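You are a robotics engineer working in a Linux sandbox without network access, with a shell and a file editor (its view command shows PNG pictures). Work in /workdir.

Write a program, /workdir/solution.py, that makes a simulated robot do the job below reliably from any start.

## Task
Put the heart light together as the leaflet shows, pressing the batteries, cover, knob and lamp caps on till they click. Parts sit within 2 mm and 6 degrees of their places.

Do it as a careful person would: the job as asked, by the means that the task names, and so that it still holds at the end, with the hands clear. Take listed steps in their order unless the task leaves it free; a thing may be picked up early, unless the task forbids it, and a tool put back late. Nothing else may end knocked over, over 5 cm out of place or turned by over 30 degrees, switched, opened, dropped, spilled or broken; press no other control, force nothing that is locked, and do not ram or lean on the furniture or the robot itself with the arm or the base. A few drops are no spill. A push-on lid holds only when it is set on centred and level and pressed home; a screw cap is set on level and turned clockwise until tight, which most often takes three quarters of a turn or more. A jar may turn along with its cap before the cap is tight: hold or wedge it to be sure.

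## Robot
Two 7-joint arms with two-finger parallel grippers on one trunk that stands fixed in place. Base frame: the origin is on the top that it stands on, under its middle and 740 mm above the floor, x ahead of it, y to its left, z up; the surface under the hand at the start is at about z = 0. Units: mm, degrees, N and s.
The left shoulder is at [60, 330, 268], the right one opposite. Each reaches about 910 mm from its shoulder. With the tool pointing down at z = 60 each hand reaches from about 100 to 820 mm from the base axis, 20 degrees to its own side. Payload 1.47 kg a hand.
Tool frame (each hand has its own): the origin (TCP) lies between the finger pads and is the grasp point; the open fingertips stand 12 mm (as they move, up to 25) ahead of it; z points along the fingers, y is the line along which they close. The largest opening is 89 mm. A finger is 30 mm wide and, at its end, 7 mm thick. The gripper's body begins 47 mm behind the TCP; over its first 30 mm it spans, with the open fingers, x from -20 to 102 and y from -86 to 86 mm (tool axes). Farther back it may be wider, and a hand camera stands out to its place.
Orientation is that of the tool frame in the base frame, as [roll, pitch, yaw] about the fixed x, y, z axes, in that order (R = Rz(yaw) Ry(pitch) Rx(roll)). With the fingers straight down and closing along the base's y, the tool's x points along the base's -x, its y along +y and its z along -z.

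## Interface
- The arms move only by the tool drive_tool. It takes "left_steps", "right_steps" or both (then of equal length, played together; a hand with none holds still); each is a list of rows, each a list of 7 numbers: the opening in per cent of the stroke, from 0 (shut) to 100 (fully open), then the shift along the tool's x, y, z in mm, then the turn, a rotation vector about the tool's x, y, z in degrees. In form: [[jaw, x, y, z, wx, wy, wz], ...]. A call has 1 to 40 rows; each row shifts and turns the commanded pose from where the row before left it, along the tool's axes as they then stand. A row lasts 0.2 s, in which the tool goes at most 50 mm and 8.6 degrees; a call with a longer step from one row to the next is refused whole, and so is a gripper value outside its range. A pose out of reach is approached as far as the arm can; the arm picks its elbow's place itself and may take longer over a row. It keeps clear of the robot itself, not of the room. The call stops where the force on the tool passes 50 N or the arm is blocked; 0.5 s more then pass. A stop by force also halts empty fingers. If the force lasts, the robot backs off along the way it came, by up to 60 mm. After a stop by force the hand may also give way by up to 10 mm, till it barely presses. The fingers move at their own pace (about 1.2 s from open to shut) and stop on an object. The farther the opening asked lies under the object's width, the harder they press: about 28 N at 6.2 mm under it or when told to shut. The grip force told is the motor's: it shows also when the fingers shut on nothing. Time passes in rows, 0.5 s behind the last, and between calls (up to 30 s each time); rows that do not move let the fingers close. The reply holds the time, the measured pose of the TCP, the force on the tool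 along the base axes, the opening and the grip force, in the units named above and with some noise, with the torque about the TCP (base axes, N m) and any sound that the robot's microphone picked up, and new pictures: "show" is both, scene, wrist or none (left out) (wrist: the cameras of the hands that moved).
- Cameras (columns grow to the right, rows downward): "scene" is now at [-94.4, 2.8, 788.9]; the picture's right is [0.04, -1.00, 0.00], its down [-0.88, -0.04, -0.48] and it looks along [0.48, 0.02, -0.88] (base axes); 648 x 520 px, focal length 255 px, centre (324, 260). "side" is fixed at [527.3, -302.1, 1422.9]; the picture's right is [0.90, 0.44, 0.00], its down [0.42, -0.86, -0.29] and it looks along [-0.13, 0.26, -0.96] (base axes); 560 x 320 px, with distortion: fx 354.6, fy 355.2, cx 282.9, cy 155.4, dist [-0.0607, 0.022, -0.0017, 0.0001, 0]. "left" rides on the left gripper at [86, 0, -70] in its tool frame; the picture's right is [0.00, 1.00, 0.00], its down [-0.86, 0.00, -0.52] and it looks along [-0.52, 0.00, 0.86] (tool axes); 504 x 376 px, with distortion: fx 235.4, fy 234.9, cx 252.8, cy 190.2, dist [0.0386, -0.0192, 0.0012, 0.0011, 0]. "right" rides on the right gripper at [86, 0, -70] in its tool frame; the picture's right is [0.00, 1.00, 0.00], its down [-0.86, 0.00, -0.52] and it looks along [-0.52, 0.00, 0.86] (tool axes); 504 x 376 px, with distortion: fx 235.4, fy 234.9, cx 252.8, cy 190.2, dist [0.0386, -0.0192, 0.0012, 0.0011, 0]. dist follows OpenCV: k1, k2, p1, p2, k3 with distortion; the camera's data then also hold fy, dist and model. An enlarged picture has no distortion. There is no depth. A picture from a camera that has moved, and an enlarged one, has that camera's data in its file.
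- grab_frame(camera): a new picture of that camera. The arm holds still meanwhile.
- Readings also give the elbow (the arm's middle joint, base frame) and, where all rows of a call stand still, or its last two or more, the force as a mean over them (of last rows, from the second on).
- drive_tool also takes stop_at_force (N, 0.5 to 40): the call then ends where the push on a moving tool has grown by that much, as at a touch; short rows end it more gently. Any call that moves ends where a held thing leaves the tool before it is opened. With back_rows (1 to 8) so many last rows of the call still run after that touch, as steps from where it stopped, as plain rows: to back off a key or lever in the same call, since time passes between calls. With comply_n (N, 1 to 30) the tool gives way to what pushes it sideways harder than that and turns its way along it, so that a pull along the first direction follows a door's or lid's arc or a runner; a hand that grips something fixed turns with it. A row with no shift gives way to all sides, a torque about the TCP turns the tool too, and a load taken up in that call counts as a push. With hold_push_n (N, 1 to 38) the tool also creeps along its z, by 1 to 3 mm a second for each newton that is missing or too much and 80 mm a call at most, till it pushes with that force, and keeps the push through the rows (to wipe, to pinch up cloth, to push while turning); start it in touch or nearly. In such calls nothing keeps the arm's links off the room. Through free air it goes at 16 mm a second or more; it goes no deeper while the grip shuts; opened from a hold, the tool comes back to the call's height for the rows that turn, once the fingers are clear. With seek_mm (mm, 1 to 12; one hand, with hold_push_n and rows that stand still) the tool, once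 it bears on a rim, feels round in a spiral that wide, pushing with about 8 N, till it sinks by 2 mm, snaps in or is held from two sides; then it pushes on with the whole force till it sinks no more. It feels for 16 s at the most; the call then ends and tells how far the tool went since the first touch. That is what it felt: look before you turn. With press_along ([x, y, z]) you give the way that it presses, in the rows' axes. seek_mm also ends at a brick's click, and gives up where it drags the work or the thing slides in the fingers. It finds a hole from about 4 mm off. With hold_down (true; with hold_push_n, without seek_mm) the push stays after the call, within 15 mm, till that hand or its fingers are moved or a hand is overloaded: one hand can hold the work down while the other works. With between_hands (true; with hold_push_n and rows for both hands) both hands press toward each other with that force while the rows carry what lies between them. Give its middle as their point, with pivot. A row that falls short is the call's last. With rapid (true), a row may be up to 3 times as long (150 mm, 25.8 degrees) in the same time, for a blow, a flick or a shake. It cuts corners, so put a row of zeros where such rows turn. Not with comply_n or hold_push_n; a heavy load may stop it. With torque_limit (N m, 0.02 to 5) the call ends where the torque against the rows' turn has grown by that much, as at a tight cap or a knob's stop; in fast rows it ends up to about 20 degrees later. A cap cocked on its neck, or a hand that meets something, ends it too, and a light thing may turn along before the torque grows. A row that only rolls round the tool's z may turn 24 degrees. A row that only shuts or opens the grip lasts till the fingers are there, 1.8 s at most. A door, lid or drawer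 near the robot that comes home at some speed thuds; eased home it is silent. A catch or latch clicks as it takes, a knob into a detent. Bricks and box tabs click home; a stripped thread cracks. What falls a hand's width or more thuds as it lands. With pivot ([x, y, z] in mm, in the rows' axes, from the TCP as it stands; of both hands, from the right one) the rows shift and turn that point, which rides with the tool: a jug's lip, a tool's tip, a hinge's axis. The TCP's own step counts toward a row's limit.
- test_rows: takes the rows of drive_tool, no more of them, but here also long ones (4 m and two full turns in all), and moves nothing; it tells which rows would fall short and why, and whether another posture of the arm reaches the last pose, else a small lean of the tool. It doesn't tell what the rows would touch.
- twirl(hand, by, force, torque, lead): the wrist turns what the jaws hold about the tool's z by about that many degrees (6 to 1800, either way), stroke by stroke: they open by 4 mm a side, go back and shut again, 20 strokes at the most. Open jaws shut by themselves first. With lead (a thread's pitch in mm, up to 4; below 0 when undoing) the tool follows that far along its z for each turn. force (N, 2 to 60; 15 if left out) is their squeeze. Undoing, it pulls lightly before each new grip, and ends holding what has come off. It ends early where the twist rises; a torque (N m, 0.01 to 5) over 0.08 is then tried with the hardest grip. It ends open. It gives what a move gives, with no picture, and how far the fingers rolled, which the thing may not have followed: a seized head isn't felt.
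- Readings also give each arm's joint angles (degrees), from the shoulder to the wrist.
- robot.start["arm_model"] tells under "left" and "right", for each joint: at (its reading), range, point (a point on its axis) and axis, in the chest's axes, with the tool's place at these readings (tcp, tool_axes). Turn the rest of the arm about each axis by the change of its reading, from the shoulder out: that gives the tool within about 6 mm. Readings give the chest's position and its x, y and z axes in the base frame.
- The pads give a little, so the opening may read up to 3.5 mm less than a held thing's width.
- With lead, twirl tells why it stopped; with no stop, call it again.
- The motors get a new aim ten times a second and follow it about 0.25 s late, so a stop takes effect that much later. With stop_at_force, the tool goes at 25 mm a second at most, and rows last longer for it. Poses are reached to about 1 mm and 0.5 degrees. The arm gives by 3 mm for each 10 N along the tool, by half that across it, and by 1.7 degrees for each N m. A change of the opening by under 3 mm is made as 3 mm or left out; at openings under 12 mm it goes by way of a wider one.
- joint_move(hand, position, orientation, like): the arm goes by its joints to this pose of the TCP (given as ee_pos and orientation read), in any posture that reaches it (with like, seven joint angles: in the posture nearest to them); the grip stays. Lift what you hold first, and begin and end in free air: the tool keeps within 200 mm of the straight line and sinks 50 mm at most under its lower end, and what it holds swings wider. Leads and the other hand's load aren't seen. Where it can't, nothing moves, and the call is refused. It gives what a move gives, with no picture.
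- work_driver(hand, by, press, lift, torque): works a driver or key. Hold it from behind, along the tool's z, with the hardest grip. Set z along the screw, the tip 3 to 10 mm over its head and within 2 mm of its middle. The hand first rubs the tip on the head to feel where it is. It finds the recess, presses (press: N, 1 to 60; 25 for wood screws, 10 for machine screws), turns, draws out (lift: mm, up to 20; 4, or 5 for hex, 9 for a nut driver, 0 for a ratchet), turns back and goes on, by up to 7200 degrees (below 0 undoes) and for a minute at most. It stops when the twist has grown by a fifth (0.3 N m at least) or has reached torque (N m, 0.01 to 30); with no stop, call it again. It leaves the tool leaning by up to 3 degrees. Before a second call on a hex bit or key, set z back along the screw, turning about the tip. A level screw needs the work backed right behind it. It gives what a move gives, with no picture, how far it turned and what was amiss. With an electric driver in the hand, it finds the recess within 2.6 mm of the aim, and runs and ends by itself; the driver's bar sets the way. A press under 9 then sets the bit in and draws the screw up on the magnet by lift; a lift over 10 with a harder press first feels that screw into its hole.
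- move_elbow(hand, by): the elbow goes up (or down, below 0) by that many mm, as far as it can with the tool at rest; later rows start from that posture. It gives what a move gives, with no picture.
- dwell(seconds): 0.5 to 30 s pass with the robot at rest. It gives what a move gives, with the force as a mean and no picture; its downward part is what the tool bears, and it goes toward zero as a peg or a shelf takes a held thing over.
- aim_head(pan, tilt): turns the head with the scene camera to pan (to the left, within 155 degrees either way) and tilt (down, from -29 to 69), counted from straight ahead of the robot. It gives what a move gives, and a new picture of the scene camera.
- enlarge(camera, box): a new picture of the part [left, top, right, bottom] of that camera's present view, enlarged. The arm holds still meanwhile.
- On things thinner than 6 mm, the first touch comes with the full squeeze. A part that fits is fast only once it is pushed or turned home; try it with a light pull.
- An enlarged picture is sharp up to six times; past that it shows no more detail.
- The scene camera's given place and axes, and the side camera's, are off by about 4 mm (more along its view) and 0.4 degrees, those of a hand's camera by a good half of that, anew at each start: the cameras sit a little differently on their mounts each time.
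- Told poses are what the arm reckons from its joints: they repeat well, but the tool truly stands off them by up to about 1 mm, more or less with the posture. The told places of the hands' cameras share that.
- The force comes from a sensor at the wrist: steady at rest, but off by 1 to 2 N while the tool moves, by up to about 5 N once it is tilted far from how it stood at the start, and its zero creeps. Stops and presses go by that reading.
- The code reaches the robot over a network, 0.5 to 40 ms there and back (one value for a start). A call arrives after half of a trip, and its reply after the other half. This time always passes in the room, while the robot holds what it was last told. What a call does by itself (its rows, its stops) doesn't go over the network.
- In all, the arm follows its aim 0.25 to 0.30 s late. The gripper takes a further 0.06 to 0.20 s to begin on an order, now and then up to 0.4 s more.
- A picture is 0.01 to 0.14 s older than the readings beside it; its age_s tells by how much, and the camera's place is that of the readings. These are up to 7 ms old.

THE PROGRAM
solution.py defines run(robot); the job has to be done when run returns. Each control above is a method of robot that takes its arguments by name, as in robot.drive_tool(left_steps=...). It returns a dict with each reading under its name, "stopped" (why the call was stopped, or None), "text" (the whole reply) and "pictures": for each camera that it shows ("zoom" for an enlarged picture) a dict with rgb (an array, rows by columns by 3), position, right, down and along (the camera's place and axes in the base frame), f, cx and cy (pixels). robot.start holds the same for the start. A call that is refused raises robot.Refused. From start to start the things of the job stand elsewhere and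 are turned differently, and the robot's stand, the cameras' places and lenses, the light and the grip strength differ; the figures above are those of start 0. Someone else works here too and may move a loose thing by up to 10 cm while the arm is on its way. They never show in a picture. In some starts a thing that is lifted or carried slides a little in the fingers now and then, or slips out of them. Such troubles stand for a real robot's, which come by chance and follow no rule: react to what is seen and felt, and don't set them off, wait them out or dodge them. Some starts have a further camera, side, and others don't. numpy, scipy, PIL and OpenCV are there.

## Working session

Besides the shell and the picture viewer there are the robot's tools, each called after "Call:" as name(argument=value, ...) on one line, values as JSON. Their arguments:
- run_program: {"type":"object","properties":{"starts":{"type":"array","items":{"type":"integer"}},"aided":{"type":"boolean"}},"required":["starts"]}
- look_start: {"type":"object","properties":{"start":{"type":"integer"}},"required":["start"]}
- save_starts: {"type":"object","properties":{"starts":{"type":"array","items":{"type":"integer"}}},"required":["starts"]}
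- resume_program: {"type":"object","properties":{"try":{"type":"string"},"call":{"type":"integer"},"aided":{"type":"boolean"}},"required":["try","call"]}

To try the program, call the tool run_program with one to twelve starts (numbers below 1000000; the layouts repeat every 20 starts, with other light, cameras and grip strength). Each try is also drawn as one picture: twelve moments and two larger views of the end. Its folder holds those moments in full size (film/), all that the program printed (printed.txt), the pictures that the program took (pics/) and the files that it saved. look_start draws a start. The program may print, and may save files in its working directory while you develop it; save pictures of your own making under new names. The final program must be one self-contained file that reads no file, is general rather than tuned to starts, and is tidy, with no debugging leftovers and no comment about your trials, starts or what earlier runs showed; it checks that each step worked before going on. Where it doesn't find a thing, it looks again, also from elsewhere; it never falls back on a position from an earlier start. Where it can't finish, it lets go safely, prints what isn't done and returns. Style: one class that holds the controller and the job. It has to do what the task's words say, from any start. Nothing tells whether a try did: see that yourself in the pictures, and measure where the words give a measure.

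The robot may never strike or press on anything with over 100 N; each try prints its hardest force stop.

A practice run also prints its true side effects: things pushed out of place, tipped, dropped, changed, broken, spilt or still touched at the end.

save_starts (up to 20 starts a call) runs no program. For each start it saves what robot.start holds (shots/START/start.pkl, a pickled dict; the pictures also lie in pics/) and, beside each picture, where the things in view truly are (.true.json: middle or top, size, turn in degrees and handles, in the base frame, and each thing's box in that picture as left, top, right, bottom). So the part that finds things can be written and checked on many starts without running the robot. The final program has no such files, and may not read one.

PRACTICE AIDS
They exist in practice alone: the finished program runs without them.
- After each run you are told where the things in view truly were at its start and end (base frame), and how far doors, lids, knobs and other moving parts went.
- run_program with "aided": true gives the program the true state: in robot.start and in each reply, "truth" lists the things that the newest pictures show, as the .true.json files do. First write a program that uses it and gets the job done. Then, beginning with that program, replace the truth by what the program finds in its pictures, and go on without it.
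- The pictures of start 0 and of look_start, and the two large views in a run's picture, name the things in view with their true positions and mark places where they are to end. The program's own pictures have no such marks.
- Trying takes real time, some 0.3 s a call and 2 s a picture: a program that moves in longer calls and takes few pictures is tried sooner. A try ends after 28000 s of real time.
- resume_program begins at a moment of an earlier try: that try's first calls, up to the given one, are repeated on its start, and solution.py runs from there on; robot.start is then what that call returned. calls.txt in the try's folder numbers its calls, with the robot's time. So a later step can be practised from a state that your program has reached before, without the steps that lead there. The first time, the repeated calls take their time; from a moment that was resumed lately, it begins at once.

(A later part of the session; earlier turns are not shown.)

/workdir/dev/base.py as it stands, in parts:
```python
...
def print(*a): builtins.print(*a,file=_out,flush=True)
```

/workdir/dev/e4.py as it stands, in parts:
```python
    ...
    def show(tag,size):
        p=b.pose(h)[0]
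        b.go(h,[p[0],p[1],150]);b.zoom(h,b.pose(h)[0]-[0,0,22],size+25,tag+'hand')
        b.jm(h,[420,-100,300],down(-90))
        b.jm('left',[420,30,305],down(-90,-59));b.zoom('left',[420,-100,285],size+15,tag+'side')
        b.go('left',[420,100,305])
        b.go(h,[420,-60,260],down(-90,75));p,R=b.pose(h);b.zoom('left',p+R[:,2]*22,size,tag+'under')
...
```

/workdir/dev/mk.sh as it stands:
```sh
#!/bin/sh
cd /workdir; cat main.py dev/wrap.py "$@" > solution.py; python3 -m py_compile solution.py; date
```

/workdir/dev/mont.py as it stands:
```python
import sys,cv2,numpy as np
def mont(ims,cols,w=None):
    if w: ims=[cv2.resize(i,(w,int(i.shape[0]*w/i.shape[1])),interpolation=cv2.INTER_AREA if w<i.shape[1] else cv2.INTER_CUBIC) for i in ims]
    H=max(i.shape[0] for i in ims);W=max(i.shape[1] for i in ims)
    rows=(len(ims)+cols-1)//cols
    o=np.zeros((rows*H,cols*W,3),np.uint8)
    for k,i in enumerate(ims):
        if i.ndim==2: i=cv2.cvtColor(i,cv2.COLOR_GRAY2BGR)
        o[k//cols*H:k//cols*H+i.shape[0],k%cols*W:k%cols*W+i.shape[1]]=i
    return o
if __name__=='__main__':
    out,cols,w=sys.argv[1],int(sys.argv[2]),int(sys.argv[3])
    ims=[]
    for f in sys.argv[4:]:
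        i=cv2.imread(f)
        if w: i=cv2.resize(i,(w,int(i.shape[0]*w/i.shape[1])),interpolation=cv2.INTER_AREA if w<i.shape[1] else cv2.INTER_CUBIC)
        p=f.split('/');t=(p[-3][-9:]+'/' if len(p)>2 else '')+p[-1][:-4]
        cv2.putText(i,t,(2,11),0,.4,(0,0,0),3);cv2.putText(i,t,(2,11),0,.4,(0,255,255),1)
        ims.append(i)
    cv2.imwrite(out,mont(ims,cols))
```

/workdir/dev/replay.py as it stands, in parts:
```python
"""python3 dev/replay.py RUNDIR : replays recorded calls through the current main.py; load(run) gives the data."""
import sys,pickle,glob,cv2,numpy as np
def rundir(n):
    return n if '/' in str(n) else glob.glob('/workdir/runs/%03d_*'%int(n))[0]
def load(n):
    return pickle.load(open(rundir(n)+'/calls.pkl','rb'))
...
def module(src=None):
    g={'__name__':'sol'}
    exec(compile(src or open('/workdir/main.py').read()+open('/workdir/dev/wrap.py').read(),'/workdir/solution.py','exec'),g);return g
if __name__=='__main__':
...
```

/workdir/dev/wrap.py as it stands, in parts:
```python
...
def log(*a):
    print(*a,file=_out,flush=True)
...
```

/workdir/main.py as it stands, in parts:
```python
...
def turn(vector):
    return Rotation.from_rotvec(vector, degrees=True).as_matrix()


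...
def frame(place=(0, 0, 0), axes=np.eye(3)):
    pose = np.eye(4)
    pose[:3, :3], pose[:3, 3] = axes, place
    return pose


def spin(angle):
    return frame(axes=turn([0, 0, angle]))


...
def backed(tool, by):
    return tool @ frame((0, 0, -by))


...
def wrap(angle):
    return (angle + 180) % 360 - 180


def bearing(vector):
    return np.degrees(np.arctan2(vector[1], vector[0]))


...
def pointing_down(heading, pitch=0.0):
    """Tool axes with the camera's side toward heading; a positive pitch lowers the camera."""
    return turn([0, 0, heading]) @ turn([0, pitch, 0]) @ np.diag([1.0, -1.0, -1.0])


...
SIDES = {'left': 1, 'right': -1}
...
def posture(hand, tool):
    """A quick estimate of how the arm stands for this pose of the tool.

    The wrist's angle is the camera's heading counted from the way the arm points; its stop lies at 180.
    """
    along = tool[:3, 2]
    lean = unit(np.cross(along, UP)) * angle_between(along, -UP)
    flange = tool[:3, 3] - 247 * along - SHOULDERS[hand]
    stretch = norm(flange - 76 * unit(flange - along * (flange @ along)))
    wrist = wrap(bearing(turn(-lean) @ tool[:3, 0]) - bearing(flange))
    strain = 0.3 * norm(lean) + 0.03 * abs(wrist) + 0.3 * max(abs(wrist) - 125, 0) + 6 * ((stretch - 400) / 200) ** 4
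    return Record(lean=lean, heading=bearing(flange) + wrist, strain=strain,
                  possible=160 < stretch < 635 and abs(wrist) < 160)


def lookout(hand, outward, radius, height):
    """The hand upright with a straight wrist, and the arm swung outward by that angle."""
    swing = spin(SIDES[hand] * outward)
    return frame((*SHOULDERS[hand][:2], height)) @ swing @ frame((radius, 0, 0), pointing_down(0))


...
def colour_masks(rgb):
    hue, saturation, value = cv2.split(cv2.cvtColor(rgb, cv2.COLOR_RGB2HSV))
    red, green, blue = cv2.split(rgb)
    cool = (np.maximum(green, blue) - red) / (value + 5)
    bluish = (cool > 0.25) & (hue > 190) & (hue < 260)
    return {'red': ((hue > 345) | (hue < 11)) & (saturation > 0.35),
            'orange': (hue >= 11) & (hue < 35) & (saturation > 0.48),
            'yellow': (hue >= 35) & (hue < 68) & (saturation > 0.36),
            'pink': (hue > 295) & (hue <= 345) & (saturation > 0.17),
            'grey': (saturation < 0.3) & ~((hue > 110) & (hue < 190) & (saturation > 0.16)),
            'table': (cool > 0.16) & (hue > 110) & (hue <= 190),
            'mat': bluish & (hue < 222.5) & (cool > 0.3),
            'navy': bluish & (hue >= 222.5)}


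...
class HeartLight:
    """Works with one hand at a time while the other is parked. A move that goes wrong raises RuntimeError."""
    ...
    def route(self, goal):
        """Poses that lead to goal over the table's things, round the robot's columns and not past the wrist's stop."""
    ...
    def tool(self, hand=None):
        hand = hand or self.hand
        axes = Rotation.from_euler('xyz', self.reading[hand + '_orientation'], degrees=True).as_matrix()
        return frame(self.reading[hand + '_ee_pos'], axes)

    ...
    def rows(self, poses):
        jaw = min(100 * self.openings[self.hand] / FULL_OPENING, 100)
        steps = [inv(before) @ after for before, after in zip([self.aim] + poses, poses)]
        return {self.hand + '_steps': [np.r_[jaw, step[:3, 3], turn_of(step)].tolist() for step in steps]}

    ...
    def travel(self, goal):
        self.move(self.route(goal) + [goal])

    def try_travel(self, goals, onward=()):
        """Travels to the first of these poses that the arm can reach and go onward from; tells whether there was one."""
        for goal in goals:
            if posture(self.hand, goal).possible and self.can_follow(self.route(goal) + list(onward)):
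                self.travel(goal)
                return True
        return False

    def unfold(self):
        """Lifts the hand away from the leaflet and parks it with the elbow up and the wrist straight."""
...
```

View /workdir/v/a.png

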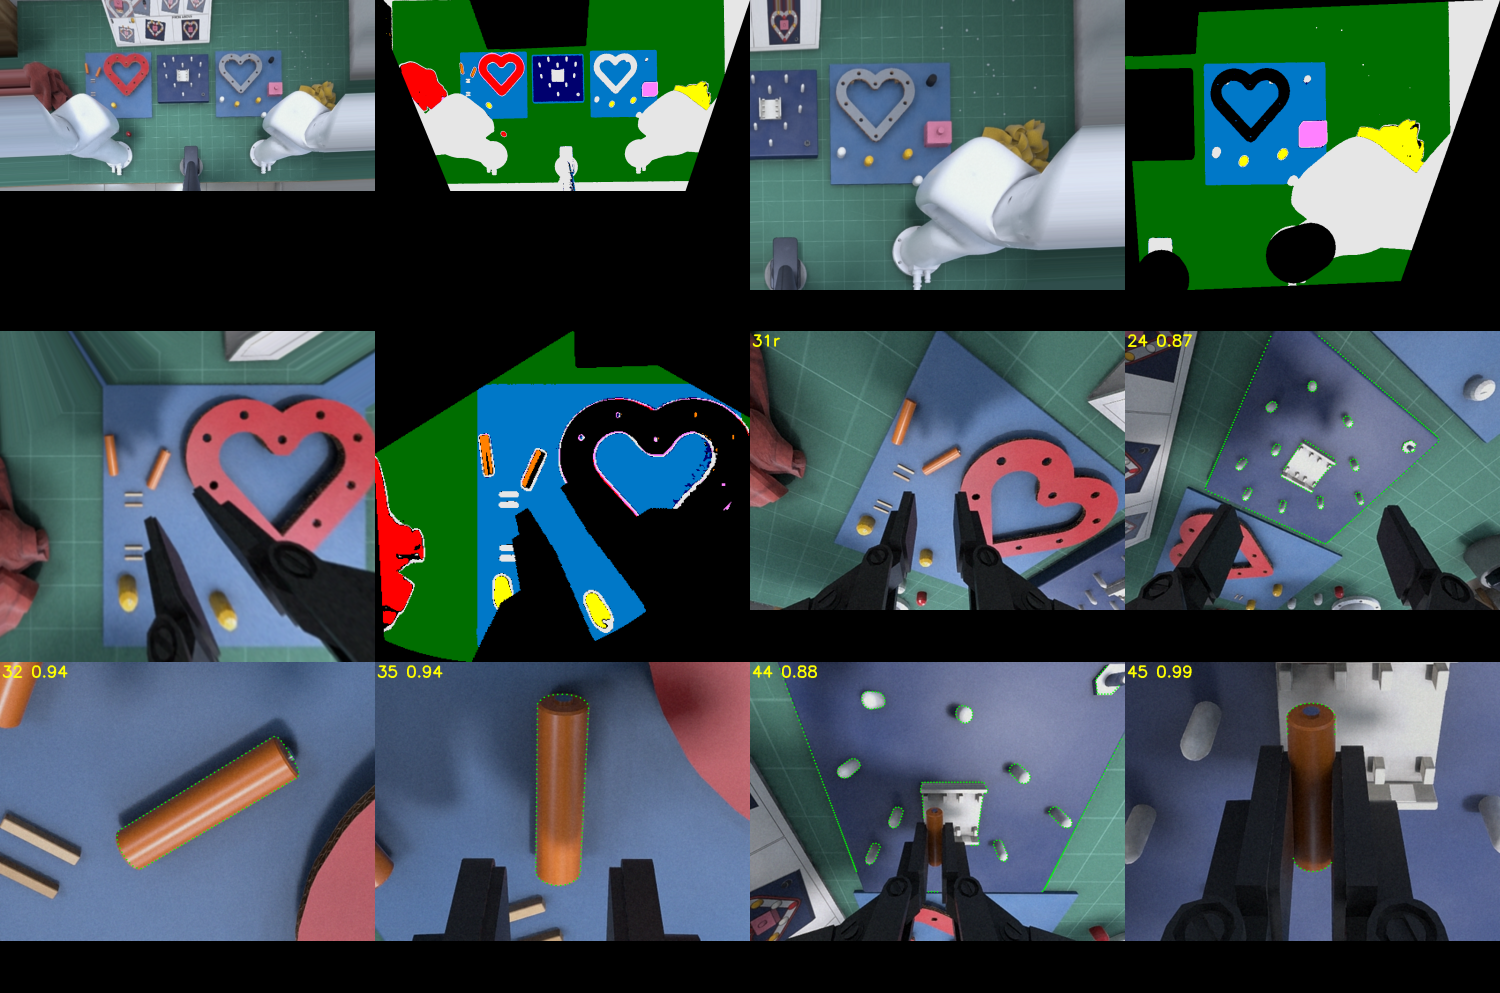

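```bash
cd /workdir && cat > dev/ed.py <<'EOF'
s=open('/workdir/main.py').read()
def rep(a,b):
    global s
    assert s.count(a)==1,(s.count(a),a)
    s=s.replace(a,b)
def span(a,b,new):
    global s
    assert s.count(a)==1,(s.count(a),a)
    i=s.index(a);j=s.index(b,i+len(a)) if b else len(s)
    s=s[:i]+new+s[j:]
def save(): open('/workdir/main.py','w').write(s)
EOF
cat > dev/brief.sh <<'EOF'
#!/bin/sh
# brief log of a run
for n in "$@"; do d=$(ls -d /workdir/runs/$(printf %03d $n)_*); echo "== $d"; grep -E '^ (\* (do_step|set_aside)|! )|Error|^real' $d/out.txt | awk '/^ !/{k=$3$4$5$6; if(k==p)next; p=k; printf "[%s] ",substr($0,4);next} {p=""} /do_step/{printf "%s ",$3;next} /set_aside/{printf "(aside) ";next} {print}'; done
EOF
chmod +x dev/brief.sh
python3 - <<'EOF'
from dev.ed import *
rep('''    The wrist's angle is the camera's heading counted from the way the arm points; its stop lies at 180.
''','''    The wrist's angle is the camera's heading counted from the way the forearm points; its stop lies at 180.
''')
rep('''    wrist = wrap(bearing(turn(-lean) @ tool[:3, 0]) - bearing(flange))
''','''    forearm = bearing(flange) - 20 * SIDES[hand]
    wrist = wrap(bearing(turn(-lean) @ tool[:3, 0]) - forearm)
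''')
rep('heading=bearing(flange) + wrist','heading=forearm + wrist')
rep("(hue < 35) & (saturation > 0.48)","(hue < 35) & (saturation > 0.35)")
save()
EOF
dev/mk.sh
```

```text
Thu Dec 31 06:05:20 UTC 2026
```

Call:
run_program(starts=[0,1], aided=true)

```text
start 0: the program ran to its end; ended at 709 s after 1317 calls; force stops 0; side effects: none; picture: runs/010_start0/film.png
truly, at the start (base frame, mm): lamp board middle [400.0, 32.0, 21.0], turned -90.0 degrees; red card heart middle [419.0, 285.0, 17.0], turned -90.0 degrees; silver card heart middle [418.0, -225.0, 17.0], turned -90.0 degrees; orange battery middle [436.0, 413.0, 11.0], turned -24.0 degrees; orange battery middle [452.0, 465.0, 11.0], turned -173.0 degrees; pink battery cover middle [345.0, -377.0, 21.0], turned -90.0 degrees; black knob middle [480.0, -365.0, 14.0], turned 37.0 degrees; red lamp cap middle [156.0, 281.0, 10.0], turned 149.0 degrees; red lamp cap middle [271.0, -399.0, 16.0], turned 4.0 degrees; white lamp cap middle [305.0, -141.0, 16.0], turned -95.0 degrees; white lamp cap middle [233.0, -328.0, 16.0], turned 159.0 degrees; white lamp cap middle [176.0, 337.0, 10.0], turned 173.0 degrees; yellow lamp cap middle [283.0, -208.0, 16.0], turned 138.0 degrees; yellow lamp cap middle [284.0, 344.0, 16.0], turned 1.0 degrees; yellow lamp cap middle [299.0, -304.0, 16.0], turned -113.0 degrees; silver heart board middle [380.0, -265.0, 7.0], turned -90.0 degrees
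truly, at the end (base frame, mm): lamp board middle [400.0, 33.0, 21.0], turned -90.0 degrees; red card heart middle [399.0, 34.0, 25.0], turned -89.0 degrees; silver card heart middle [399.0, 32.0, 30.0], turned -90.0 degrees; orange battery middle [419.0, 33.0, 31.0], turned -90.0 degrees; orange battery middle [393.0, 33.0, 31.0], turned -90.0 degrees; pink battery cover middle [406.0, 33.0, 37.0], turned -90.0 degrees; black knob middle [322.0, -55.0, 33.0], turned 97.0 degrees; red lamp cap middle [156.0, 281.0, 10.0], turned 149.0 degrees; red lamp cap middle [322.0, 33.0, 43.0], turned 102.0 degrees; white lamp cap middle [305.0, -141.0, 16.0], turned -95.0 degrees; white lamp cap middle [233.0, -328.0, 16.0], turned 159.0 degrees; white lamp cap middle [218.0, 393.0, 10.0], turned 175.0 degrees; white lamp cap middle [176.0, 337.0, 10.0], turned 173.0 degrees; yellow lamp cap middle [303.0, 447.0, 16.0], turned -117.0 degrees; yellow lamp cap middle [283.0, -208.0, 16.0], turned 138.0 degrees; yellow lamp cap middle [284.0, 344.0, 16.0], turned 1.0 degrees
red cap: neither hand can get at it; looking again.
red cap: neither hand can get at it; looking again.
red cap: it is nowhere to be seen; looking again.
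red cap: neither hand can get at it; looking again.
red cap: neither hand can get at it; looking again.
red cap: it is nowhere to be seen; looking again.
red cap: neither hand can get at it; looking again.
red cap: neither hand can get at it; looking again.
red cap: it is nowhere to be seen; looking again.
red cap: neither hand can get at it; looking again.
red cap: neither hand can get at it; looking again.
red cap: it is nowhere to be seen; looking again.
red cap: neither hand can get at it; looking again.
red cap: neither hand can get at it; looking again.
Stopped: the red cap could not be fitted. Not fitted: red cap, white cap, white cap, white cap, white cap, yellow cap, yellow cap, yellow cap, yellow cap

start 1: the program ran to its end; ended at 1329 s after 953 calls; force stops 0; side effects: mq cap2 is still touched; picture: runs/010_start1/film.png
truly, at the start (base frame, mm): lamp board middle [354.0, -84.0, 21.0], turned -90.0 degrees; red card heart middle [419.0, 185.0, 17.0], turned -90.0 degrees; silver card heart middle [418.0, -325.0, 17.0], turned -90.0 degrees; orange battery middle [369.0, 312.0, 11.0], turned 1.0 degrees; orange battery middle [243.0, 411.0, 5.0], turned -140.0 degrees; pink battery cover middle [373.0, -507.0, 21.0], turned -136.0 degrees; black knob middle [468.0, -494.0, 14.0], turned -95.0 degrees; red lamp cap middle [274.0, 174.0, 16.0], turned 151.0 degrees; red lamp cap middle [286.0, -505.0, 16.0], turned 146.0 degrees; white lamp cap middle [269.0, -381.0, 16.0], turned 41.0 degrees; white lamp cap middle [234.0, -430.0, 16.0], turned 162.0 degrees; white lamp cap middle [265.0, 280.0, 16.0], turned -90.0 degrees; white lamp cap middle [136.0, 105.0, 10.0], turned -13.0 degrees; yellow lamp cap middle [443.0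, 327.0, 16.0], turned 3.0 degrees; yellow lamp cap middle [290.0, -440.0, 16.0], turned 84.0 degrees; yellow lamp cap middle [124.0, 175.0, 10.0], turned -131.0 degrees
truly, at the end (base frame, mm): lamp board middle [354.0, -83.0, 21.0], turned -90.0 degrees; red card heart middle [352.0, -83.0, 25.0], turned -90.0 degrees; silver card heart middle [353.0, -84.0, 30.0], turned -90.0 degrees; orange battery middle [373.0, -83.0, 31.0], turned -90.0 degrees; orange battery middle [347.0, -83.0, 31.0], turned -90.0 degrees; pink battery cover middle [360.0, -83.0, 37.0], turned -90.0 degrees; black knob middle [276.0, -171.0, 33.0], turned -35.0 degrees; red lamp cap middle [276.0, -83.0, 43.0], turned 133.0 degrees; red lamp cap middle [404.0, -83.0, 43.0], turned 167.0 degrees; white lamp cap middle [316.0, -119.0, 43.0], turned 81.0 degrees; white lamp cap middle [406.0, -162.0, 43.0], turned -138.0 degrees; white lamp cap middle [406.0, -4.0, 43.0], turned -132.0 degrees; white lamp cap middle [316.0, -47.0, 43.0], turned 7.0 degrees; yellow lamp cap middle [336.0, 561.0, 224.0], turned 63.0 degrees; yellow lamp cap middle [430.0, -123.0, 43.0], turned 122.0 degrees; yellow lamp cap middle [356.0, -11.0, 43.0], turned 144.0 degrees
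yellow cap: it slipped out of the fingers; looking again.
yellow cap: neither hand can get at it; looking again.
yellow cap: neither hand can get at it; looking again.
yellow cap: it is nowhere to be seen; looking again.
yellow cap: it is nowhere to be seen; looking again.
yellow cap: it is nowhere to be seen; looking again.
yellow cap: it is nowhere to be seen; looking again.
yellow cap: it is nowhere to be seen; looking again.
yellow cap: it is nowhere to be seen; looking again.
yellow cap: it is nowhere to be seen; looking again.
yellow cap: it is nowhere to be seen; looking again.
yellow cap: it is nowhere to be seen; looking again.
Stopped: the yellow cap could not be fitted. Not fitted: yellow cap
```

```bash
cd /workdir; dev/brief.sh 10 11
```

```text
== /workdir/runs/010_start0
/workdir/runs/010_start1
do_step (aside) do_step do_step do_step do_step do_step do_step do_step do_step do_step do_step do_step do_step do_step do_step /workdir/runs/010_start1/out.txt: ! pick it slipped out of the fingers
/workdir/runs/010_start1/out.txt: ! choose_grasp neither hand can get at it
/workdir/runs/010_start1/out.txt: ! pick neither hand can get at it
/workdir/runs/010_start1/out.txt: ! choose_grasp neither hand can get at it
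/workdir/runs/010_start1/out.txt: ! pick neither hand can get at it
/workdir/runs/010_start1/out.txt: ! find it is nowhere to be seen
/workdir/runs/010_start1/out.txt: ! find it is nowhere to be seen
/workdir/runs/010_start1/out.txt: ! find it is nowhere to be seen
/workdir/runs/010_start1/out.txt: ! find it is nowhere to be seen
/workdir/runs/010_start1/out.txt: ! find it is nowhere to be seen
/workdir/runs/010_start1/out.txt: ! find it is nowhere to be seen
/workdir/runs/010_start1/out.txt: ! find it is nowhere to be seen
/workdir/runs/010_start1/out.txt: ! find it is nowhere to be seen
/workdir/runs/010_start1/out.txt: ! find it is nowhere to be seen
do_step /workdir/runs/010_start1/out.txt:real 2071.8955130577087 cpu 69.046775869
== grep: /workdir/runs/010_start0: Is a directory
ls: cannot access '/workdir/runs/011_*': No such file or directory
grep: /out.txt: No such file or directory
```

```bash
cd /workdir && python3 - <<'EOF'
s=open('dev/replay.py').read()
s=s.replace("""    return n if '/' in str(n) else glob.glob('/workdir/runs/%03d_*'%int(n))[0]""","""    a,_,b=str(n).partition('.')
    return glob.glob('/workdir/runs/%03d_start%s'%(int(a),b or '*'))[0]""")
open('dev/replay.py','w').write(s)
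EOF
cat > dev/brief.py <<'EOF'
import sys,glob,re
for n in sys.argv[1:]:
  for d in sorted(glob.glob('/workdir/runs/%03d_*'%int(n)),key=lambda d:int(re.findall(r'start(\d+)',d)[0])):
    o=[];last=None;k=0;c=0;t=0
    for l in open(d+'/out.txt'):
        m=re.match(r'\s+#(\d+) ([\d.]+ )?',l)
        if m: c=int(m[1]);t=m[2] or t
        if l.startswith(' ! '):
            msg=l[3:].strip().split(' ',1)[1]
            if msg!=last: o.append('[s%d #%d %s]'%(k,c,msg[:32]))
            last=msg;continue
        last=None
        if l.startswith(' * do_step'): k+=1
        if l.startswith(' * set_aside'): o.append('(s%d #%d aside)'%(k,c))
        if 'Error' in l: o.append(l.strip()[:150])
        if l.startswith('real'): o.append('real %d cpu %d'%tuple(float(x) for x in l.split()[1::2]))
    print(d.split('/')[-1],'done',k,'t',t,' '.join(o[:14]+o[14:][-2:]))
EOF
cat > dev/lg.py <<'EOF'
"""dev/lg.py RUN.START from to : log lines between call numbers"""
import sys,re
sys.path.insert(0,'/workdir/dev')
from replay import rundir
a,b=int(sys.argv[2]),int(sys.argv[3]);c=0;nt=0
for l in open(rundir(sys.argv[1])+'/out.txt'):
    m=re.match(r'\s+#(\d+)',l)
    if m: c=int(m[1])
    if a<=c<=b:
        nt=nt+1 if ' test ' in l else 0
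        if nt>int(sys.argv[4] if len(sys.argv)>4 else 2): continue
        l=re.sub(r'<pose=[^>]*n=(\d+)>',r'v\1',l.strip());l=re.sub(r'\s+',' ',l).replace(', ',',').replace("{'stop_at_force': ",'{').replace('drive ','').replace('name=','').replace('pose=','').replace(' hand would fall short','')
        l=re.sub(r"'stopped in row \d+ \(\w+ hand\): TOUCH'",'TOUCH',l)
        print(l[:260])
EOF
rm dev/brief.sh
python3 dev/brief.py 10; grep -n "slipped" runs/010_start1/out.txt
```

```text
010_start0 done 7 t 709.1  [s6 #242 neither hand can get at it] [s6 #306 neither hand can get at it] [s7 #383 it is nowhere to be seen] [s7 #449 neither hand can get at it] [s7 #561 neither hand can get at it] [s7 #611 it is nowhere to be seen] [s7 #677 neither hand can get at it] [s7 #741 neither hand can get at it] [s7 #789 it is nowhere to be seen] [s7 #904 neither hand can get at it] [s7 #1025 neither hand can get at it] [s7 #1074 it is nowhere to be seen] [s7 #1189 neither hand can get at it] [s7 #1310 neither hand can get at it] [s7 #1313 the red cap could not be fitted] real 1143 cpu 80
010_start1 done 15 t 1329.3  (s1 #76 aside) [s15 #486 it slipped out of the fingers] [s15 #489 neither hand can get at it] [s15 #493 neither hand can get at it] [s15 #542 it is nowhere to be seen] [s15 #593 it is nowhere to be seen] [s15 #643 it is nowhere to be seen] [s15 #693 it is nowhere to be seen] [s15 #743 it is nowhere to be seen] [s15 #793 it is nowhere to be seen] [s15 #845 it is nowhere to be seen] [s15 #895 it is nowhere to be seen] [s15 #946 it is nowhere to be seen] [s15 #951 the yellow cap could not be fitt] real 2071 cpu 69
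624: ! pick it slipped out of the fingers
```

```bash
cd /workdir && python3 dev/lg.py 10.1 468 490; echo; python3 dev/lg.py 10.1 52 80; echo;  python3 dev/lg.py 10.0 178 244 5
```

```text
#468 647.6 r [356.3,-11.7,84.5] [179.9,0.4,58.4] F [-0.2,0.2,0.3] w 0.0 22.2 q [26,7,20,134,-4,38,-8]
#469 652.3 r {26} [358.1,-10.2,78.2] [179.8,0.1,58.4] F [-0.7,-0.1,3.5] w 0.0 22.7 q [26,8,20,134,-5,37,-7] [TOUCH]
#470 657.0 r {40} [357.1,-10.8,76.8] [-179.8,0.4,58.4] F [-1.8,-1.4,4.3] w 0.0 21.8 q [25,8,21,134,-4,37,-7] ['heard: snap',TOUCH]
#471 658.0 r [356.1,-12.3,91.8] [180.0,-0.3,58.3] F [-0.2,-0.1,0.3] w 0.0 22.9 q [25,5,21,135,-3,38,-8]
* press_home yellow cap [-71.60,1.80,42.70] -> None
* set_in [-71.60,1.80,42.70] -> True
* do_step yellow cap [-71.60,1.80,42.70] -> None
* find yellow cap [-39.77,75.41,42.70] -> <yellow cap [442.76 326.54 16. ] h90.0 t0.0>
#472 663.0 r [336.3,-562.4,228.7] [-180.0,0.3,-39.8] F [-0.4,0.0,0.5] w 0.0 22.4 q [-21,-21,-16,137,-6,63,5]
* choose_grasp <yellow cap [442.76 326.54 16. ] h90.0 t0.0> [-39.77,75.41,42.70] -> <tool=[442.76 326.54 34.98] h-15.0 t180.0 cost=-8.00 hand=left>
#475 667.8 l [443.6,326.9,108.5] [179.9,0.3,-70.1] F [-0.3,-0.5,0.6] w 36.8 0.1 q [-81,96,106,136,-82,106,-14]
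* take_stock v476 yellow cap -> None
loose yellow(442,325) white(347,195) yellow(221,-631)
* measure_part <yellow cap [442.9 327.03 15.09] h63.4 t0.0> [v477] -> <[442.88 327.06 15.04] h0.5 t0.2 score=0.98>
* choose_grasp <yellow cap [442.9 327.03 15.09] h63.4 t0.0> [-39.77,75.41,42.70] -> <tool=[442.9 327.03 34.07] h-26.6 t180.0 cost=-8.00 hand=left>
#479 670.6 l [442.8,326.7,74.7] [-179.9,0.0,-26.5] F [-0.3,-0.4,0.6] w 36.8 0.0 q [-83,98,101,138,-87,103,28]
* measure_part <yellow cap [442.91 327.04 14.96] h63.4 t0.0> [v477,v480] -> <[442.87 327.07 14.92] h0.6 t0.4 score=0.97>
* choose_grasp <yellow cap [442.91 327.04 14.96] h63.4 t0.0> [-39.77,75.41,42.70] -> <tool=[442.91 327.04 33.93] h-26.6 t180.0 cost=-8.00 hand=left>
#482 671.9 l {6} [442.9,326.7,60.0] [-179.9,0.0,-26.5] F [-0.3,-0.3,0.6] w 36.8 0.1 q [-84,98,98,139,-89,102,27]
#483 674.7 l {5} [442.8,326.4,33.6] [-179.9,0.0,-26.5] F [-0.4,-0.5,0.7] w 36.8 0.1 q [-85,96,93,139,-91,97,27]
#484 676.4 l [442.8,326.4,33.6] [-179.9,0.0,-26.5] F [-0.4,-0.5,0.8] w 20.4 27.6 q [-85,96,93,139,-91,97,27]
#485 677.5 l [442.3,326.6,58.8] [-179.9,0.0,-26.5] F [-0.3,-0.7,0.6] w 20.4 27.8 q [-85,94,97,139,-87,98,27]
#486 678.2 l [442.8,326.1,74.4] [-179.9,0.0,-26.6] F [-0.2,-0.4,0.5] w 20.8 0.4 q [-84,94,100,138,-85,100,27]
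! pick it slipped out of the fingers
#487 679.0 l [442.9,326.4,74.1] [-179.9,0.0,-26.5] F [-0.4,-0.4,0.6] w 20.4 27.6 q [-84,94,100,138,-85,100,27]
#489 680.9 l [442.4,326.8,190.3] [-179.9,0.0,-26.5] F [-0.3,-0.4,0.4] w 20.4 27.8 q [-79,87,116,131,-69,108,28]
* take_stock v490 yellow cap -> None
loose yellow(221,-631)
* find yellow cap [-39.77,75.41,42.70] -> <yellow cap [ 221.86 -631.55 10. ] h21.8 t0.0>
! choose_grasp neither hand can get at it
! pick neither hand can get at it

#52 82.9 l [373.1,-83.5,71.1] [179.7,0.2,-90.4] F [-0.2,0.0,0.0] w 0.0 20.7 q [-98,-24,149,115,18,44,-50]
#53 88.2 l {26} [373.8,-83.7,60.7] [179.7,0.2,-90.4] F [-0.1,0.9,1.6] w 0.0 21.7 q [-98,-26,149,115,19,43,-51] ['heard: snap',TOUCH]
#54 89.1 l [370.8,-82.8,74.4] [-179.8,0.2,-90.5] F [-0.2,0.0,0.0] w 0.0 21.1 q [-96,-24,148,116,18,44,-49]
#55 89.8 l [373.0,-84.1,74.3] [-179.8,-0.3,-90.5] F [-0.3,0.2,-0.1] w 0.0 21.0 q [-97,-24,148,116,18,43,-50]
* press_home battery [-0.40,18.70,30.60] -> None
* set_in [-0.40,18.70,30.60] -> True
* do_step battery [-0.40,18.70,30.60] -> None
* find battery [-0.40,-7.30,30.60] -> <battery [243.78 410.12 5.2 ] h40.1 t0.0>
* choose_grasp <battery [243.78 410.12 5.2 ] h40.1 t0.0> [-0.40,-7.30,30.60] -> <tool=[246.68 412.56 26.74] h40.1 t170.0 cost=-8.00 hand=left>
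#58 94.5 l [255.9,420.5,101.8] [171.6,5.8,-15.1] F [-0.3,0.1,0.2] w 26.8 0.1 q [-159,49,127,165,-36,66,-11]
* take_stock v59 battery -> None
loose white(263,278) battery(242,410) yellow(438,322) yellow(303,-290) cover(372,-501) red(274,178) yellow(124,177) white(136,108) red_heart(418,187) silver_heart(416,-318)
* measure_part <battery [243.62 411.17 5.78] h-140.5 t0.8> [v60] -> <[243.62 411.17 5.78] h39.5 t2.7 score=1.00>
* choose_grasp <battery [243.62 411.17 5.78] h-140.5 t0.8> [-0.40,-7.30,30.60] -> <tool=[243.51 411.08 28.01] h39.5 t170.0 cost=-4.00 hand=left>
#62 97.6 l [249.6,415.1,67.4] [179.9,10.3,39.3] F [-0.2,0.1,0.2] w 26.8 0.1 q [-157,45,120,168,-41,58,44]
* measure_part <battery [243.08 411.3 4.81] h-140.2 t0.1> [v60,v63] -> <[243.08 411.3 4.81] h-140.2 t4.4 score=0.96>
* choose_grasp <battery [243.08 411.3 4.81] h-140.2 t0.1> [-0.40,-7.30,30.60] -> <tool=[239.94 408.69 27.74] h39.8 t170.0 cost=0.00 hand=left>
#65 99.5 l {6} [243.6,411.5,53.5] [179.7,9.9,39.5] F [-0.2,-0.2,0.1] w 26.8 0.1 q [-144,70,103,167,-63,78,60]
#66 102.3 l {5} [240.1,409.0,27.5] [179.8,9.9,40.0] F [-0.1,0.4,1.0] w 26.8 0.1 q [-141,82,93,168,-76,87,65]
#67 104.0 l [240.1,408.9,27.5] [179.8,9.9,40.0] F [-0.8,-0.1,0.7] w 10.4 28.0 q [-141,82,93,168,-76,87,65]
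#68 105.1 l [240.1,408.7,52.6] [179.8,9.9,40.0] F [-0.4,-0.1,0.0] w 10.4 27.9 q [-142,83,100,167,-69,89,65]
#69 105.8 l [240.1,408.4,74.0] [179.8,9.9,40.0] F [-0.2,-0.2,-0.1] w 10.4 27.8 q [-142,84,106,166,-64,92,65]
* pick <battery [243.08 411.3 4.81] h-140.2 t0.1> [-0.40,-7.30,30.60] -> None
grip [ 7.67 0. 21.7 ] z [-0.17 0. -0.98] x [-0.98 -0. 0.17]
* line_up [-0.40,-7.30,30.60] -> None
* set_in [-0.40,-7.30,30.60] -> False
* measure_held -> <[243.44 410.72 51.22] h-139.5 t0.1 score=0.94>
grip [ 7.91 0.3 21.74] z [-0.17 0. -0.98] x [-0.98 0.01 0.17]
#72 110.7 l [178.5,23.7,73.1] [179.8,10.0,-80.1] F [-0.1,-0.3,0.0] w 10.4 27.8 q [-21,65,95,142,-63,82,38]
#73 112.8 l {5} [179.8,24.2,34.1] [179.8,10.0,-80.1] F [0.0,-0.4,0.0] w 10.4 28.0 q [-19,65,88,142,-69,77,39]
#74 114.8 l {3} [180.3,24.3,28.4] [179.8,10.0,-80.1] F [-0.3,-0.3,0.4] w 10.4 27.3 q [-18,65,87,142,-70,77,39] [TOUCH]
#75 116.1 l [180.4,24.2,28.4] [180.0,10.5,-80.1] F [-0.2,-0.2,0.1] w 18.0 0.0 q [-18,65,87,142,-69,77,39]
#76 117.2 l [180.4,20.9,48.2] [179.9,10.4,-80.0] F [-0.2,-0.1,0.1] w 18.0 0.0 q [-18,64,90,141,-66,78,38]
* set_aside -> None
* find battery [-0.40,-7.30,30.60] -> <battery [180.62 20.29 5.61] h100.3 t0.0>
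#77 122.6 l [335.3,561.3,232.4] [-179.8,-0.4,40.1] F [-0.4,-0.1,-0.3] w 18.0 0.1 q [-123,81,122,131,-61,107,54]
#78 123.3 l [335.4,561.2,229.8] [179.8,-0.1,40.1] F [-0.2,0.0,-0.2] w 18.0 0.1 q [-123,81,122,131,-61,107,54]
* choose_grasp <battery [180.62 20.29 5.61] h100.3 t0.0> [-0.40,-7.30,30.60] -> <tool=[180.62 20.27 27.49] h100.3 t180.0 cost=-8.00 hand=right>

#178 255.2 r [322.7,-55.8,74.1] [-179.7,-0.1,63.5] F [-0.4,-0.2,-0.1] w 30.8 0.0 q [-44,43,90,142,-56,54,23]
#179 255.9 r [322.5,-55.6,73.0] [-179.7,-0.1,63.5] F [-0.3,-0.1,0.0] w 30.8 0.1 q [-44,43,90,142,-56,54,23]
#180 257.7 r [322.4,-55.6,73.0] [179.9,-0.4,63.5] F [-0.4,-0.1,0.0] w 0.0 22.4 q [-44,42,90,142,-56,54,23]
#181 261.7 r {26} [322.0,-55.2,65.7] [179.7,0.0,63.6] F [-0.3,-0.1,0.0] w 0.0 22.5 q [-43,42,88,142,-57,53,24] ['heard: snap',TOUCH]
#182 262.6 r [322.7,-56.0,80.6] [-179.8,0.1,63.5] F [-0.2,-0.2,-0.1] w 0.0 23.2 q [-45,42,92,142,-55,55,22]
* press_home knob [88,-77.80,32.70] -> None
* set_in [88,-77.80,32.70] -> True
* do_step knob [88,-77.80,32.70] -> None
* find red cap [0,-77.70,42.70] -> <red cap [156.21 283.06 10. ] h90.0 t0.0>
#183 test right: row 13,15 (row 13: the arm would meet the robot's body; short by 20.0 mm and 1.0 degrees; no clear posture reaches the last pose from here; it does with the tool turned b
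#184 test right: row 13,15 (row 13: the arm would meet the robot's body; short by 20.0 mm and 1.0 degrees; no clear posture reaches the last pose from here; it does with the tool turned b
#185 test right: row 13,15 (row 13: the arm would meet the robot's body; short by 13.0 mm and 1.0 degrees; no clear posture reaches the last pose from here; it does with the tool turned b
#186 test right: row 13,15 (row 13: the arm would meet the robot's body; short by 13.0 mm and 1.0 degrees; no clear posture reaches the last pose from here; it does with the tool turned b
#187 test right: row 13,15 (row 13: the arm would meet the robot's body; short by 21.0 mm and 1.0 degrees; no clear posture reaches the last pose from here)
! choose_grasp neither hand can get at it
! pick neither hand can get at it
#243 268.1 r [322.5,-56.5,80.1] [-179.8,0.1,63.5] F [-0.5,-0.2,-0.2] w 0.0 22.4 q [-45,42,92,142,-55,55,22]
```

```bash
cd /workdir
cat > dev/bias.py <<'EOF'
import sys,re,glob,numpy as np
sys.path.insert(0,'/workdir/dev')
from replay import *
Z={'battery':(5.25,11.25),'red heart':(19,),'silver heart':(19,),'cover':(10,16),'knob':(8,14)}
for n in sys.argv[1:]:
  for d in sorted(glob.glob('/workdir/runs/%03d_*'%int(n))):
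    o={'l':[],'r':[]};h='l';P={'l':[],'r':[]};last=None
    for l in open(d+'/out.txt'):
        m=re.match(r'\s+#\d+ [\d.]+ \w+ (\w) .*?\[([^\]]*)\]',l)
        if m:
            h=m[1]
            if 'snap' in l: last=float(m[2].split(',')[2])
        m=re.match(r' \* pick <name=(.*) pose=\[([^\]]*)\] h\S+ t([\d.]+)',l)
        if m and float(m[3])<3:
            z=float(m[2].split()[2]);e=min((z-t for t in Z.get(m[1],(10,16))),key=abs);o[h].append('%s%.1f'%(m[1][0]+m[1].split()[-1][0].upper(),e))
        m=re.match(r' \* press_home (\w+)',l)
        if m: P[h].append('%s%.1f'%(m[1][0],last-24.26-{'battery':35.8,'cover':52,'knob':40.7}.get(m[1],52.7)))
    for h in o: print(d[-8:],h,' '.join(o[h]),'| press',' '.join(P[h]))
EOF
python3 dev/bias.py 10; grep -h -A1 "calibrate" runs/010_*/out.txt | grep board; python3 -c "
import pickle;print(pickle.load(open('dev/mount0.pkl','rb')));d=pickle.load(open('shots/0/start.pkl','rb'));print(d['arm_model']['left']['range'])"
cat > dev/x_reach.py <<'EOF'
def _job(robot):
    j=HeartLight(robot)
    for j.hand in SIDES: j.unfold()
    j.board=frame((400,32,0))@spin(-90);j.leaflet=frame((567,138,0));j.hand='left';j.openings['left']=37
    j.travel(lookout('left',-10,330,150))
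    def code(t): return '.' if 'every row' in t else 'b' if "body" in t else 'o' if 'other arm' in t else 'i' if 'itself' in t else 'x'
    seen={}
    for az in(-90,-45,0,45):
        for r in(100,120,150,180,210):
            row=[]
            for pitch in(0,10,18,26,34):
                s=''
                for w in(-90,-40,0,40,90):
                    c=lookout('left',az,r,8);c[:3,:3]=pointing_down(az+w,pitch);t=c@frame((-6*(pitch>0),0,-21))
                    p=j.route(backed(t,40))+[t]
                    x=robot.r.test_rows(**j.rows(p[::2][:-1]+p[-2:]))['text'];s+=code(x);seen[code(x)]=x
                row.append(s)
            log(az,r,*row)
    log(seen)
    for az,r,pitch,w in((0,210,0,0),(-45,150,18,0),(-45,120,26,0),(-90,100,34,0)):
        c=lookout('left',az,r,70);c[:3,:3]=pointing_down(az+w,pitch)
        if j.try_travel([c]): j.reading=robot.move_elbow(hand='left',by=300);log(j.reading['left_elbow'],j.reading['text'][-200:]);robot.grab_frame(camera='side')
        j.travel(lookout('left',-10,330,150));j.reading=robot.move_elbow(hand='left',by=300)
EOF
dev/mk.sh dev/x_reach.py
```

```text
0_start0 l bB-1.2 bB-1.2 rH-0.0 | press b0.3 b0.5
0_start0 r sH-0.0 cC-0.4 kK-0.7 rC-1.3 | press c0.3 k0.7 r0.0
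0_start1 l bB-0.2 bB-0.4 rH-0.6 yC-0.5 | press b0.6 y0.1
0_start1 r bB-0.6 sH0.0 cC-0.1 kK-0.1 rC-0.6 rC-0.5 wC-0.4 wC-0.8 wC-0.6 wC-0.2 yC-0.6 yC0.1 | press b0.4 c0.3 k0.5 r0.0 r0.0 w-0.1 w0.0 w0.1 w-0.1 y0.0 y-0.2
     board [399.85  32.04  -0.04] h-89.5 t0.0 score 0.95 [ 85.85  -0.08 -71.39]
     board [399.94  32.17  -0.04] h-89.6 t0.1 score 0.94 [ 84.45   2.77 -66.61]
     board [354.06 -83.52  -0.05] h-90.0 t0.0 score 0.94 [ 81.78  -1.46 -66.4 ]
     board [353.98 -83.84  -0.04] h-89.9 t0.1 score 0.93 [ 86.38  -0.69 -65.06]
{'left': array([[ 9.99986643e-01,  4.19943671e-03, -3.01305153e-03,
         2.83613835e+00],
       [-4.19972214e-03,  9.99991177e-01, -8.84088162e-05,
        -4.40954000e-01],
       [ 3.01265368e-03,  1.01061615e-04,  9.99995457e-01,
         3.62087892e+00],
       [ 0.00000000e+00,  0.00000000e+00,  0.00000000e+00,
         1.00000000e+00]]), 'right': array([[ 9.99996613e-01, -6.25745106e-04, -2.52650777e-03,
         3.28517626e-01],
       [ 6.25403727e-04,  9.99999795e-01, -1.35906664e-04,
         9.15967070e-01],
       [ 2.52659229e-03,  1.34326116e-04,  9.99996799e-01,
        -1.60776979e+00],
       [ 0.00000000e+00,  0.00000000e+00,  0.00000000e+00,
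         1.00000000e+00]])}
[[-175.0, 175.0], [-116.0, 118.0], [-175.0, 175.0], [-3.0, 181.0], [-175.0, 175.0], [-95.0, 178.0], [-175.0, 175.0]]
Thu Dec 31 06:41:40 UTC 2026
```

Call:
run_program(starts=[0], aided=true)

```text
start 0: the program ran to its end; ended at 52 s after 525 calls; force stops 0; side effects: none; picture: runs/011_start0/film.png
truly, at the start (base frame, mm): lamp board middle [400.0, 32.0, 21.0], turned -90.0 degrees; red card heart middle [419.0, 285.0, 17.0], turned -90.0 degrees; silver card heart middle [418.0, -225.0, 17.0], turned -90.0 degrees; orange battery middle [436.0, 413.0, 11.0], turned -24.0 degrees; orange battery middle [452.0, 465.0, 11.0], turned -173.0 degrees; pink battery cover middle [345.0, -377.0, 21.0], turned -90.0 degrees; black knob middle [480.0, -365.0, 14.0], turned 37.0 degrees; red lamp cap middle [156.0, 281.0, 10.0], turned 149.0 degrees; red lamp cap middle [271.0, -399.0, 16.0], turned 4.0 degrees; white lamp cap middle [305.0, -141.0, 16.0], turned -95.0 degrees; white lamp cap middle [233.0, -328.0, 16.0], turned 159.0 degrees; white lamp cap middle [176.0, 337.0, 10.0], turned 173.0 degrees; yellow lamp cap middle [283.0, -208.0, 16.0], turned 138.0 degrees; yellow lamp cap middle [284.0, 344.0, 16.0], turned 1.0 degrees; yellow lamp cap middle [299.0, -304.0, 16.0], turned -113.0 degrees; silver heart board middle [380.0, -265.0, 7.0], turned -90.0 degrees
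truly, at the end (base frame, mm): lamp board middle [400.0, 32.0, 21.0], turned -90.0 degrees; red card heart middle [419.0, 285.0, 17.0], turned -90.0 degrees; silver card heart middle [418.0, -225.0, 17.0], turned -90.0 degrees; orange battery middle [436.0, 413.0, 11.0], turned -24.0 degrees; orange battery middle [452.0, 465.0, 11.0], turned -173.0 degrees; pink battery cover middle [345.0, -377.0, 21.0], turned -90.0 degrees; black knob middle [480.0, -365.0, 14.0], turned 37.0 degrees; red lamp cap middle [156.0, 281.0, 10.0], turned 149.0 degrees; red lamp cap middle [271.0, -399.0, 16.0], turned 4.0 degrees; white lamp cap middle [305.0, -141.0, 16.0], turned -95.0 degrees; white lamp cap middle [233.0, -328.0, 16.0], turned 159.0 degrees; white lamp cap middle [218.0, 393.0, 10.0], turned 175.0 degrees; white lamp cap middle [176.0, 337.0, 10.0], turned 173.0 degrees; yellow lamp cap middle [303.0, 447.0, 16.0], turned -117.0 degrees; yellow lamp cap middle [283.0, -208.0, 16.0], turned 138.0 degrees; yellow lamp cap middle [284.0, 344.0, 16.0], turned 1.0 degrees
```

```bash
cd /workdir; cut -c1-900 runs/011_start0/out.txt | tail -n +5
```

```text
      #5 13.9 drive l  [385.7, 273.4, 149.0] [-179.6, 0.3, -10.0] F [0.1, 0.2, 0.2] w 37.5 0.0 q [-10, -22, 20, 151, 9, 50, -7] 
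-90 100 xxxxx xxxxx xb.bb b...b b...b
-90 120 xxxxx xxxxx b...b b...b b...b
-90 150 xxxxx xb.bx b...b ..... .b...
-90 180 bbbbb ....b ..... .b... .bb..
-90 210 ..... .b... .b... .bb.. bbb..
-45 100 xxxxx xxxxx xb.bb b..bb b..bb
-45 120 xxxxx xxxxx x...b b...b b...b
-45 150 xxxxx xb.bx b...b ..... .....
-45 180 .bbbb ....b ..... ..... .....
-45 210 ..... ..... ..... ..... .....
0 100 xxxxx xxxxx bb.bx bb.bb bb.bb
0 120 xxxxx xxxxx b...x b...b b...b
0 150 xxxxx x..bx b...b ....b .....
0 180 ..bbb ....b ..... ..... .....
0 210 ..... ..... ..... ..... .....
45 100 xxxxx xbbxx bb.bx bb..b bb..b
45 120 xxxxx xxxxx b...x b...b b...b
45 150 xxxxx x...x b...b ..... .....
45 180 ....b ..... ..... ..... .....
45 210 ..... ..... ..... ..... .....
{'x': 'left hand would fall short: row 11, 12, 13 (row 11: joint 2, 4 at its end (1 is at the shoulder); short by 8.0 mm and 3.0 degrees; another posture of the arm reaches the last pose)', 'b': "left hand would fall short: row 13 (row 13: the arm would meet the robot's body; short by 24.0 mm and 0.0 degrees; another posture of the arm reaches the last pose)", '.': 'every row is in reach'}
      #6 27.4 drive l  [384.8, 272.4, 150.0] [-180.0, -0.3, -10.0] F [0.1, 0.2, 0.2] w 37.5 0.1 q [-10, -22, 20, 151, 10, 49, -7] 
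      #7 28.2 move_ l  [384.8, 272.4, 150.0] [-180.0, -0.3, -10.0] F [0.1, 0.2, 0.2] w 37.5 0.2 q [-10, -22, 20, 151, 10, 49, -7] ['left hand out of reach, approached as far as the arm can: row 1']
      #9 31.0 drive l  [166.0, 223.5, 69.6] [-180.0, 17.8, -45.0] F [0.3, 0.1, 0.0] w 37.5 0.0 q [19, -40, 31, 174, 21, 61, -16] 
      #10 32.2 move_ l  [166.2, 223.4, 69.6] [-180.0, 17.8, -45.0] F [0.2, 0.2, 0.0] w 37.5 0.1 q [36, -36, 10, 175, 7, 58, -5] ['left hand out of reach, approached as far as the arm can: row 1']
[-51.9, 401.0, 535.1]  -19.1, -2.7, 116.1, -1.0, 82.8, 0.9]
right_elbow: [21.0, -304.2, 562.2]
chest position: [-0.1, -0.1, 267.9]
chest axes: [[1.0, 0.0, 0.0], [0.0, 1.0, 0.0], [0.0, 0.0, 1.0]]
head pan, tilt: [2.4, 61.3]
      #12 35.0 drive l  [385.4, 273.6, 149.5] [179.8, -0.1, -10.1] F [-0.1, -0.1, 0.1] w 37.5 0.1 q [11, -21, -1, 151, 0, 49, 0] 
      #13 35.8 move_ l  [385.2, 273.5, 149.4] [179.8, -0.1, -10.1] F [0.0, -0.1, 0.0] w 37.5 0.1 q [11, -21, -1, 151, 0, 49, 0] ['left hand out of reach, approached as far as the arm can: row 1']
      #15 38.6 drive l  [144.5, 244.9, 69.7] [180.0, 25.9, -45.1] F [0.3, 0.2, 0.2] w 37.5 0.0 q [35, -33, 11, 174, 6, 65, -5] 
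      #16 39.5 move_ l  [144.8, 244.7, 69.9] [180.0, 25.8, -45.0] F [0.3, 0.1, 0.1] w 37.5 0.1 q [35, -33, 11, 174, 6, 65, -5] ['left hand out of reach, approached as far as the arm can: row 1']
[-43.9, 392.0, 540.0]  -19.1, -2.7, 116.1, -1.0, 82.8, 0.9]
right_elbow: [21.0, -304.2, 562.2]
chest position: [-0.1, -0.1, 267.9]
chest axes: [[1.0, 0.0, 0.0], [0.0, 1.0, 0.0], [0.0, 0.0, 1.0]]
head pan, tilt: [2.4, 61.3]
      #18 42.2 drive l  [385.7, 273.4, 149.7] [-179.9, 0.0, -9.8] F [-0.1, 0.0, 0.1] w 37.5 0.1 q [11, -21, -2, 151, -1, 49, 0] 
      #19 43.1 move_ l  [385.4, 273.3, 149.6] [-179.9, 0.0, -9.8] F [-0.1, -0.1, 0.3] w 37.5 0.1 q [11, -21, -2, 151, -1, 49, 0] ['left hand out of reach, approached as far as the arm can: row 1']
      #21 46.7 drive l  [59.5, 229.9, 70.2] [179.7, 34.1, -90.0] F [0.1, -0.1, 0.0] w 37.5 0.1 q [63, -29, 30, 171, 13, 70, -12] 
      #22 47.7 move_ l  [59.7, 229.9, 70.2] [179.7, 34.1, -89.9] F [0.0, 0.2, 0.0] w 37.5 0.0 q [72, -28, 19, 171, 8, 69, -7] ['left hand out of reach, approached as far as the arm can: row 1']
[14.9, 414.0, 549.8]  -19.1, -2.7, 116.1, -1.0, 82.8, 0.9]
right_elbow: [21.0, -304.2, 562.2]
chest position: [-0.1, -0.1, 267.9]
chest axes: [[1.0, 0.0, 0.0], [0.0, 1.0, 0.0], [0.0, 0.0, 1.0]]
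head pan, tilt: [2.4, 61.3]
      #24 51.3 drive l  [385.4, 273.3, 149.6] [179.9, -0.1, -10.0] F [0.0, -0.1, 0.1] w 37.5 0.1 q [23, -21, -13, 151, -6, 49, 5] 
      #25 52.1 move_ l  [385.2, 273.2, 149.6] [179.9, -0.1, -10.0] F [-0.1, 0.1, 0.2] w 37.5 0.0 q [23, -21, -13, 151, -6, 49, 5] ['left hand out of reach, approached as far as the arm can: row 1']
real 131.43655705451965 cpu 8.058661397
```

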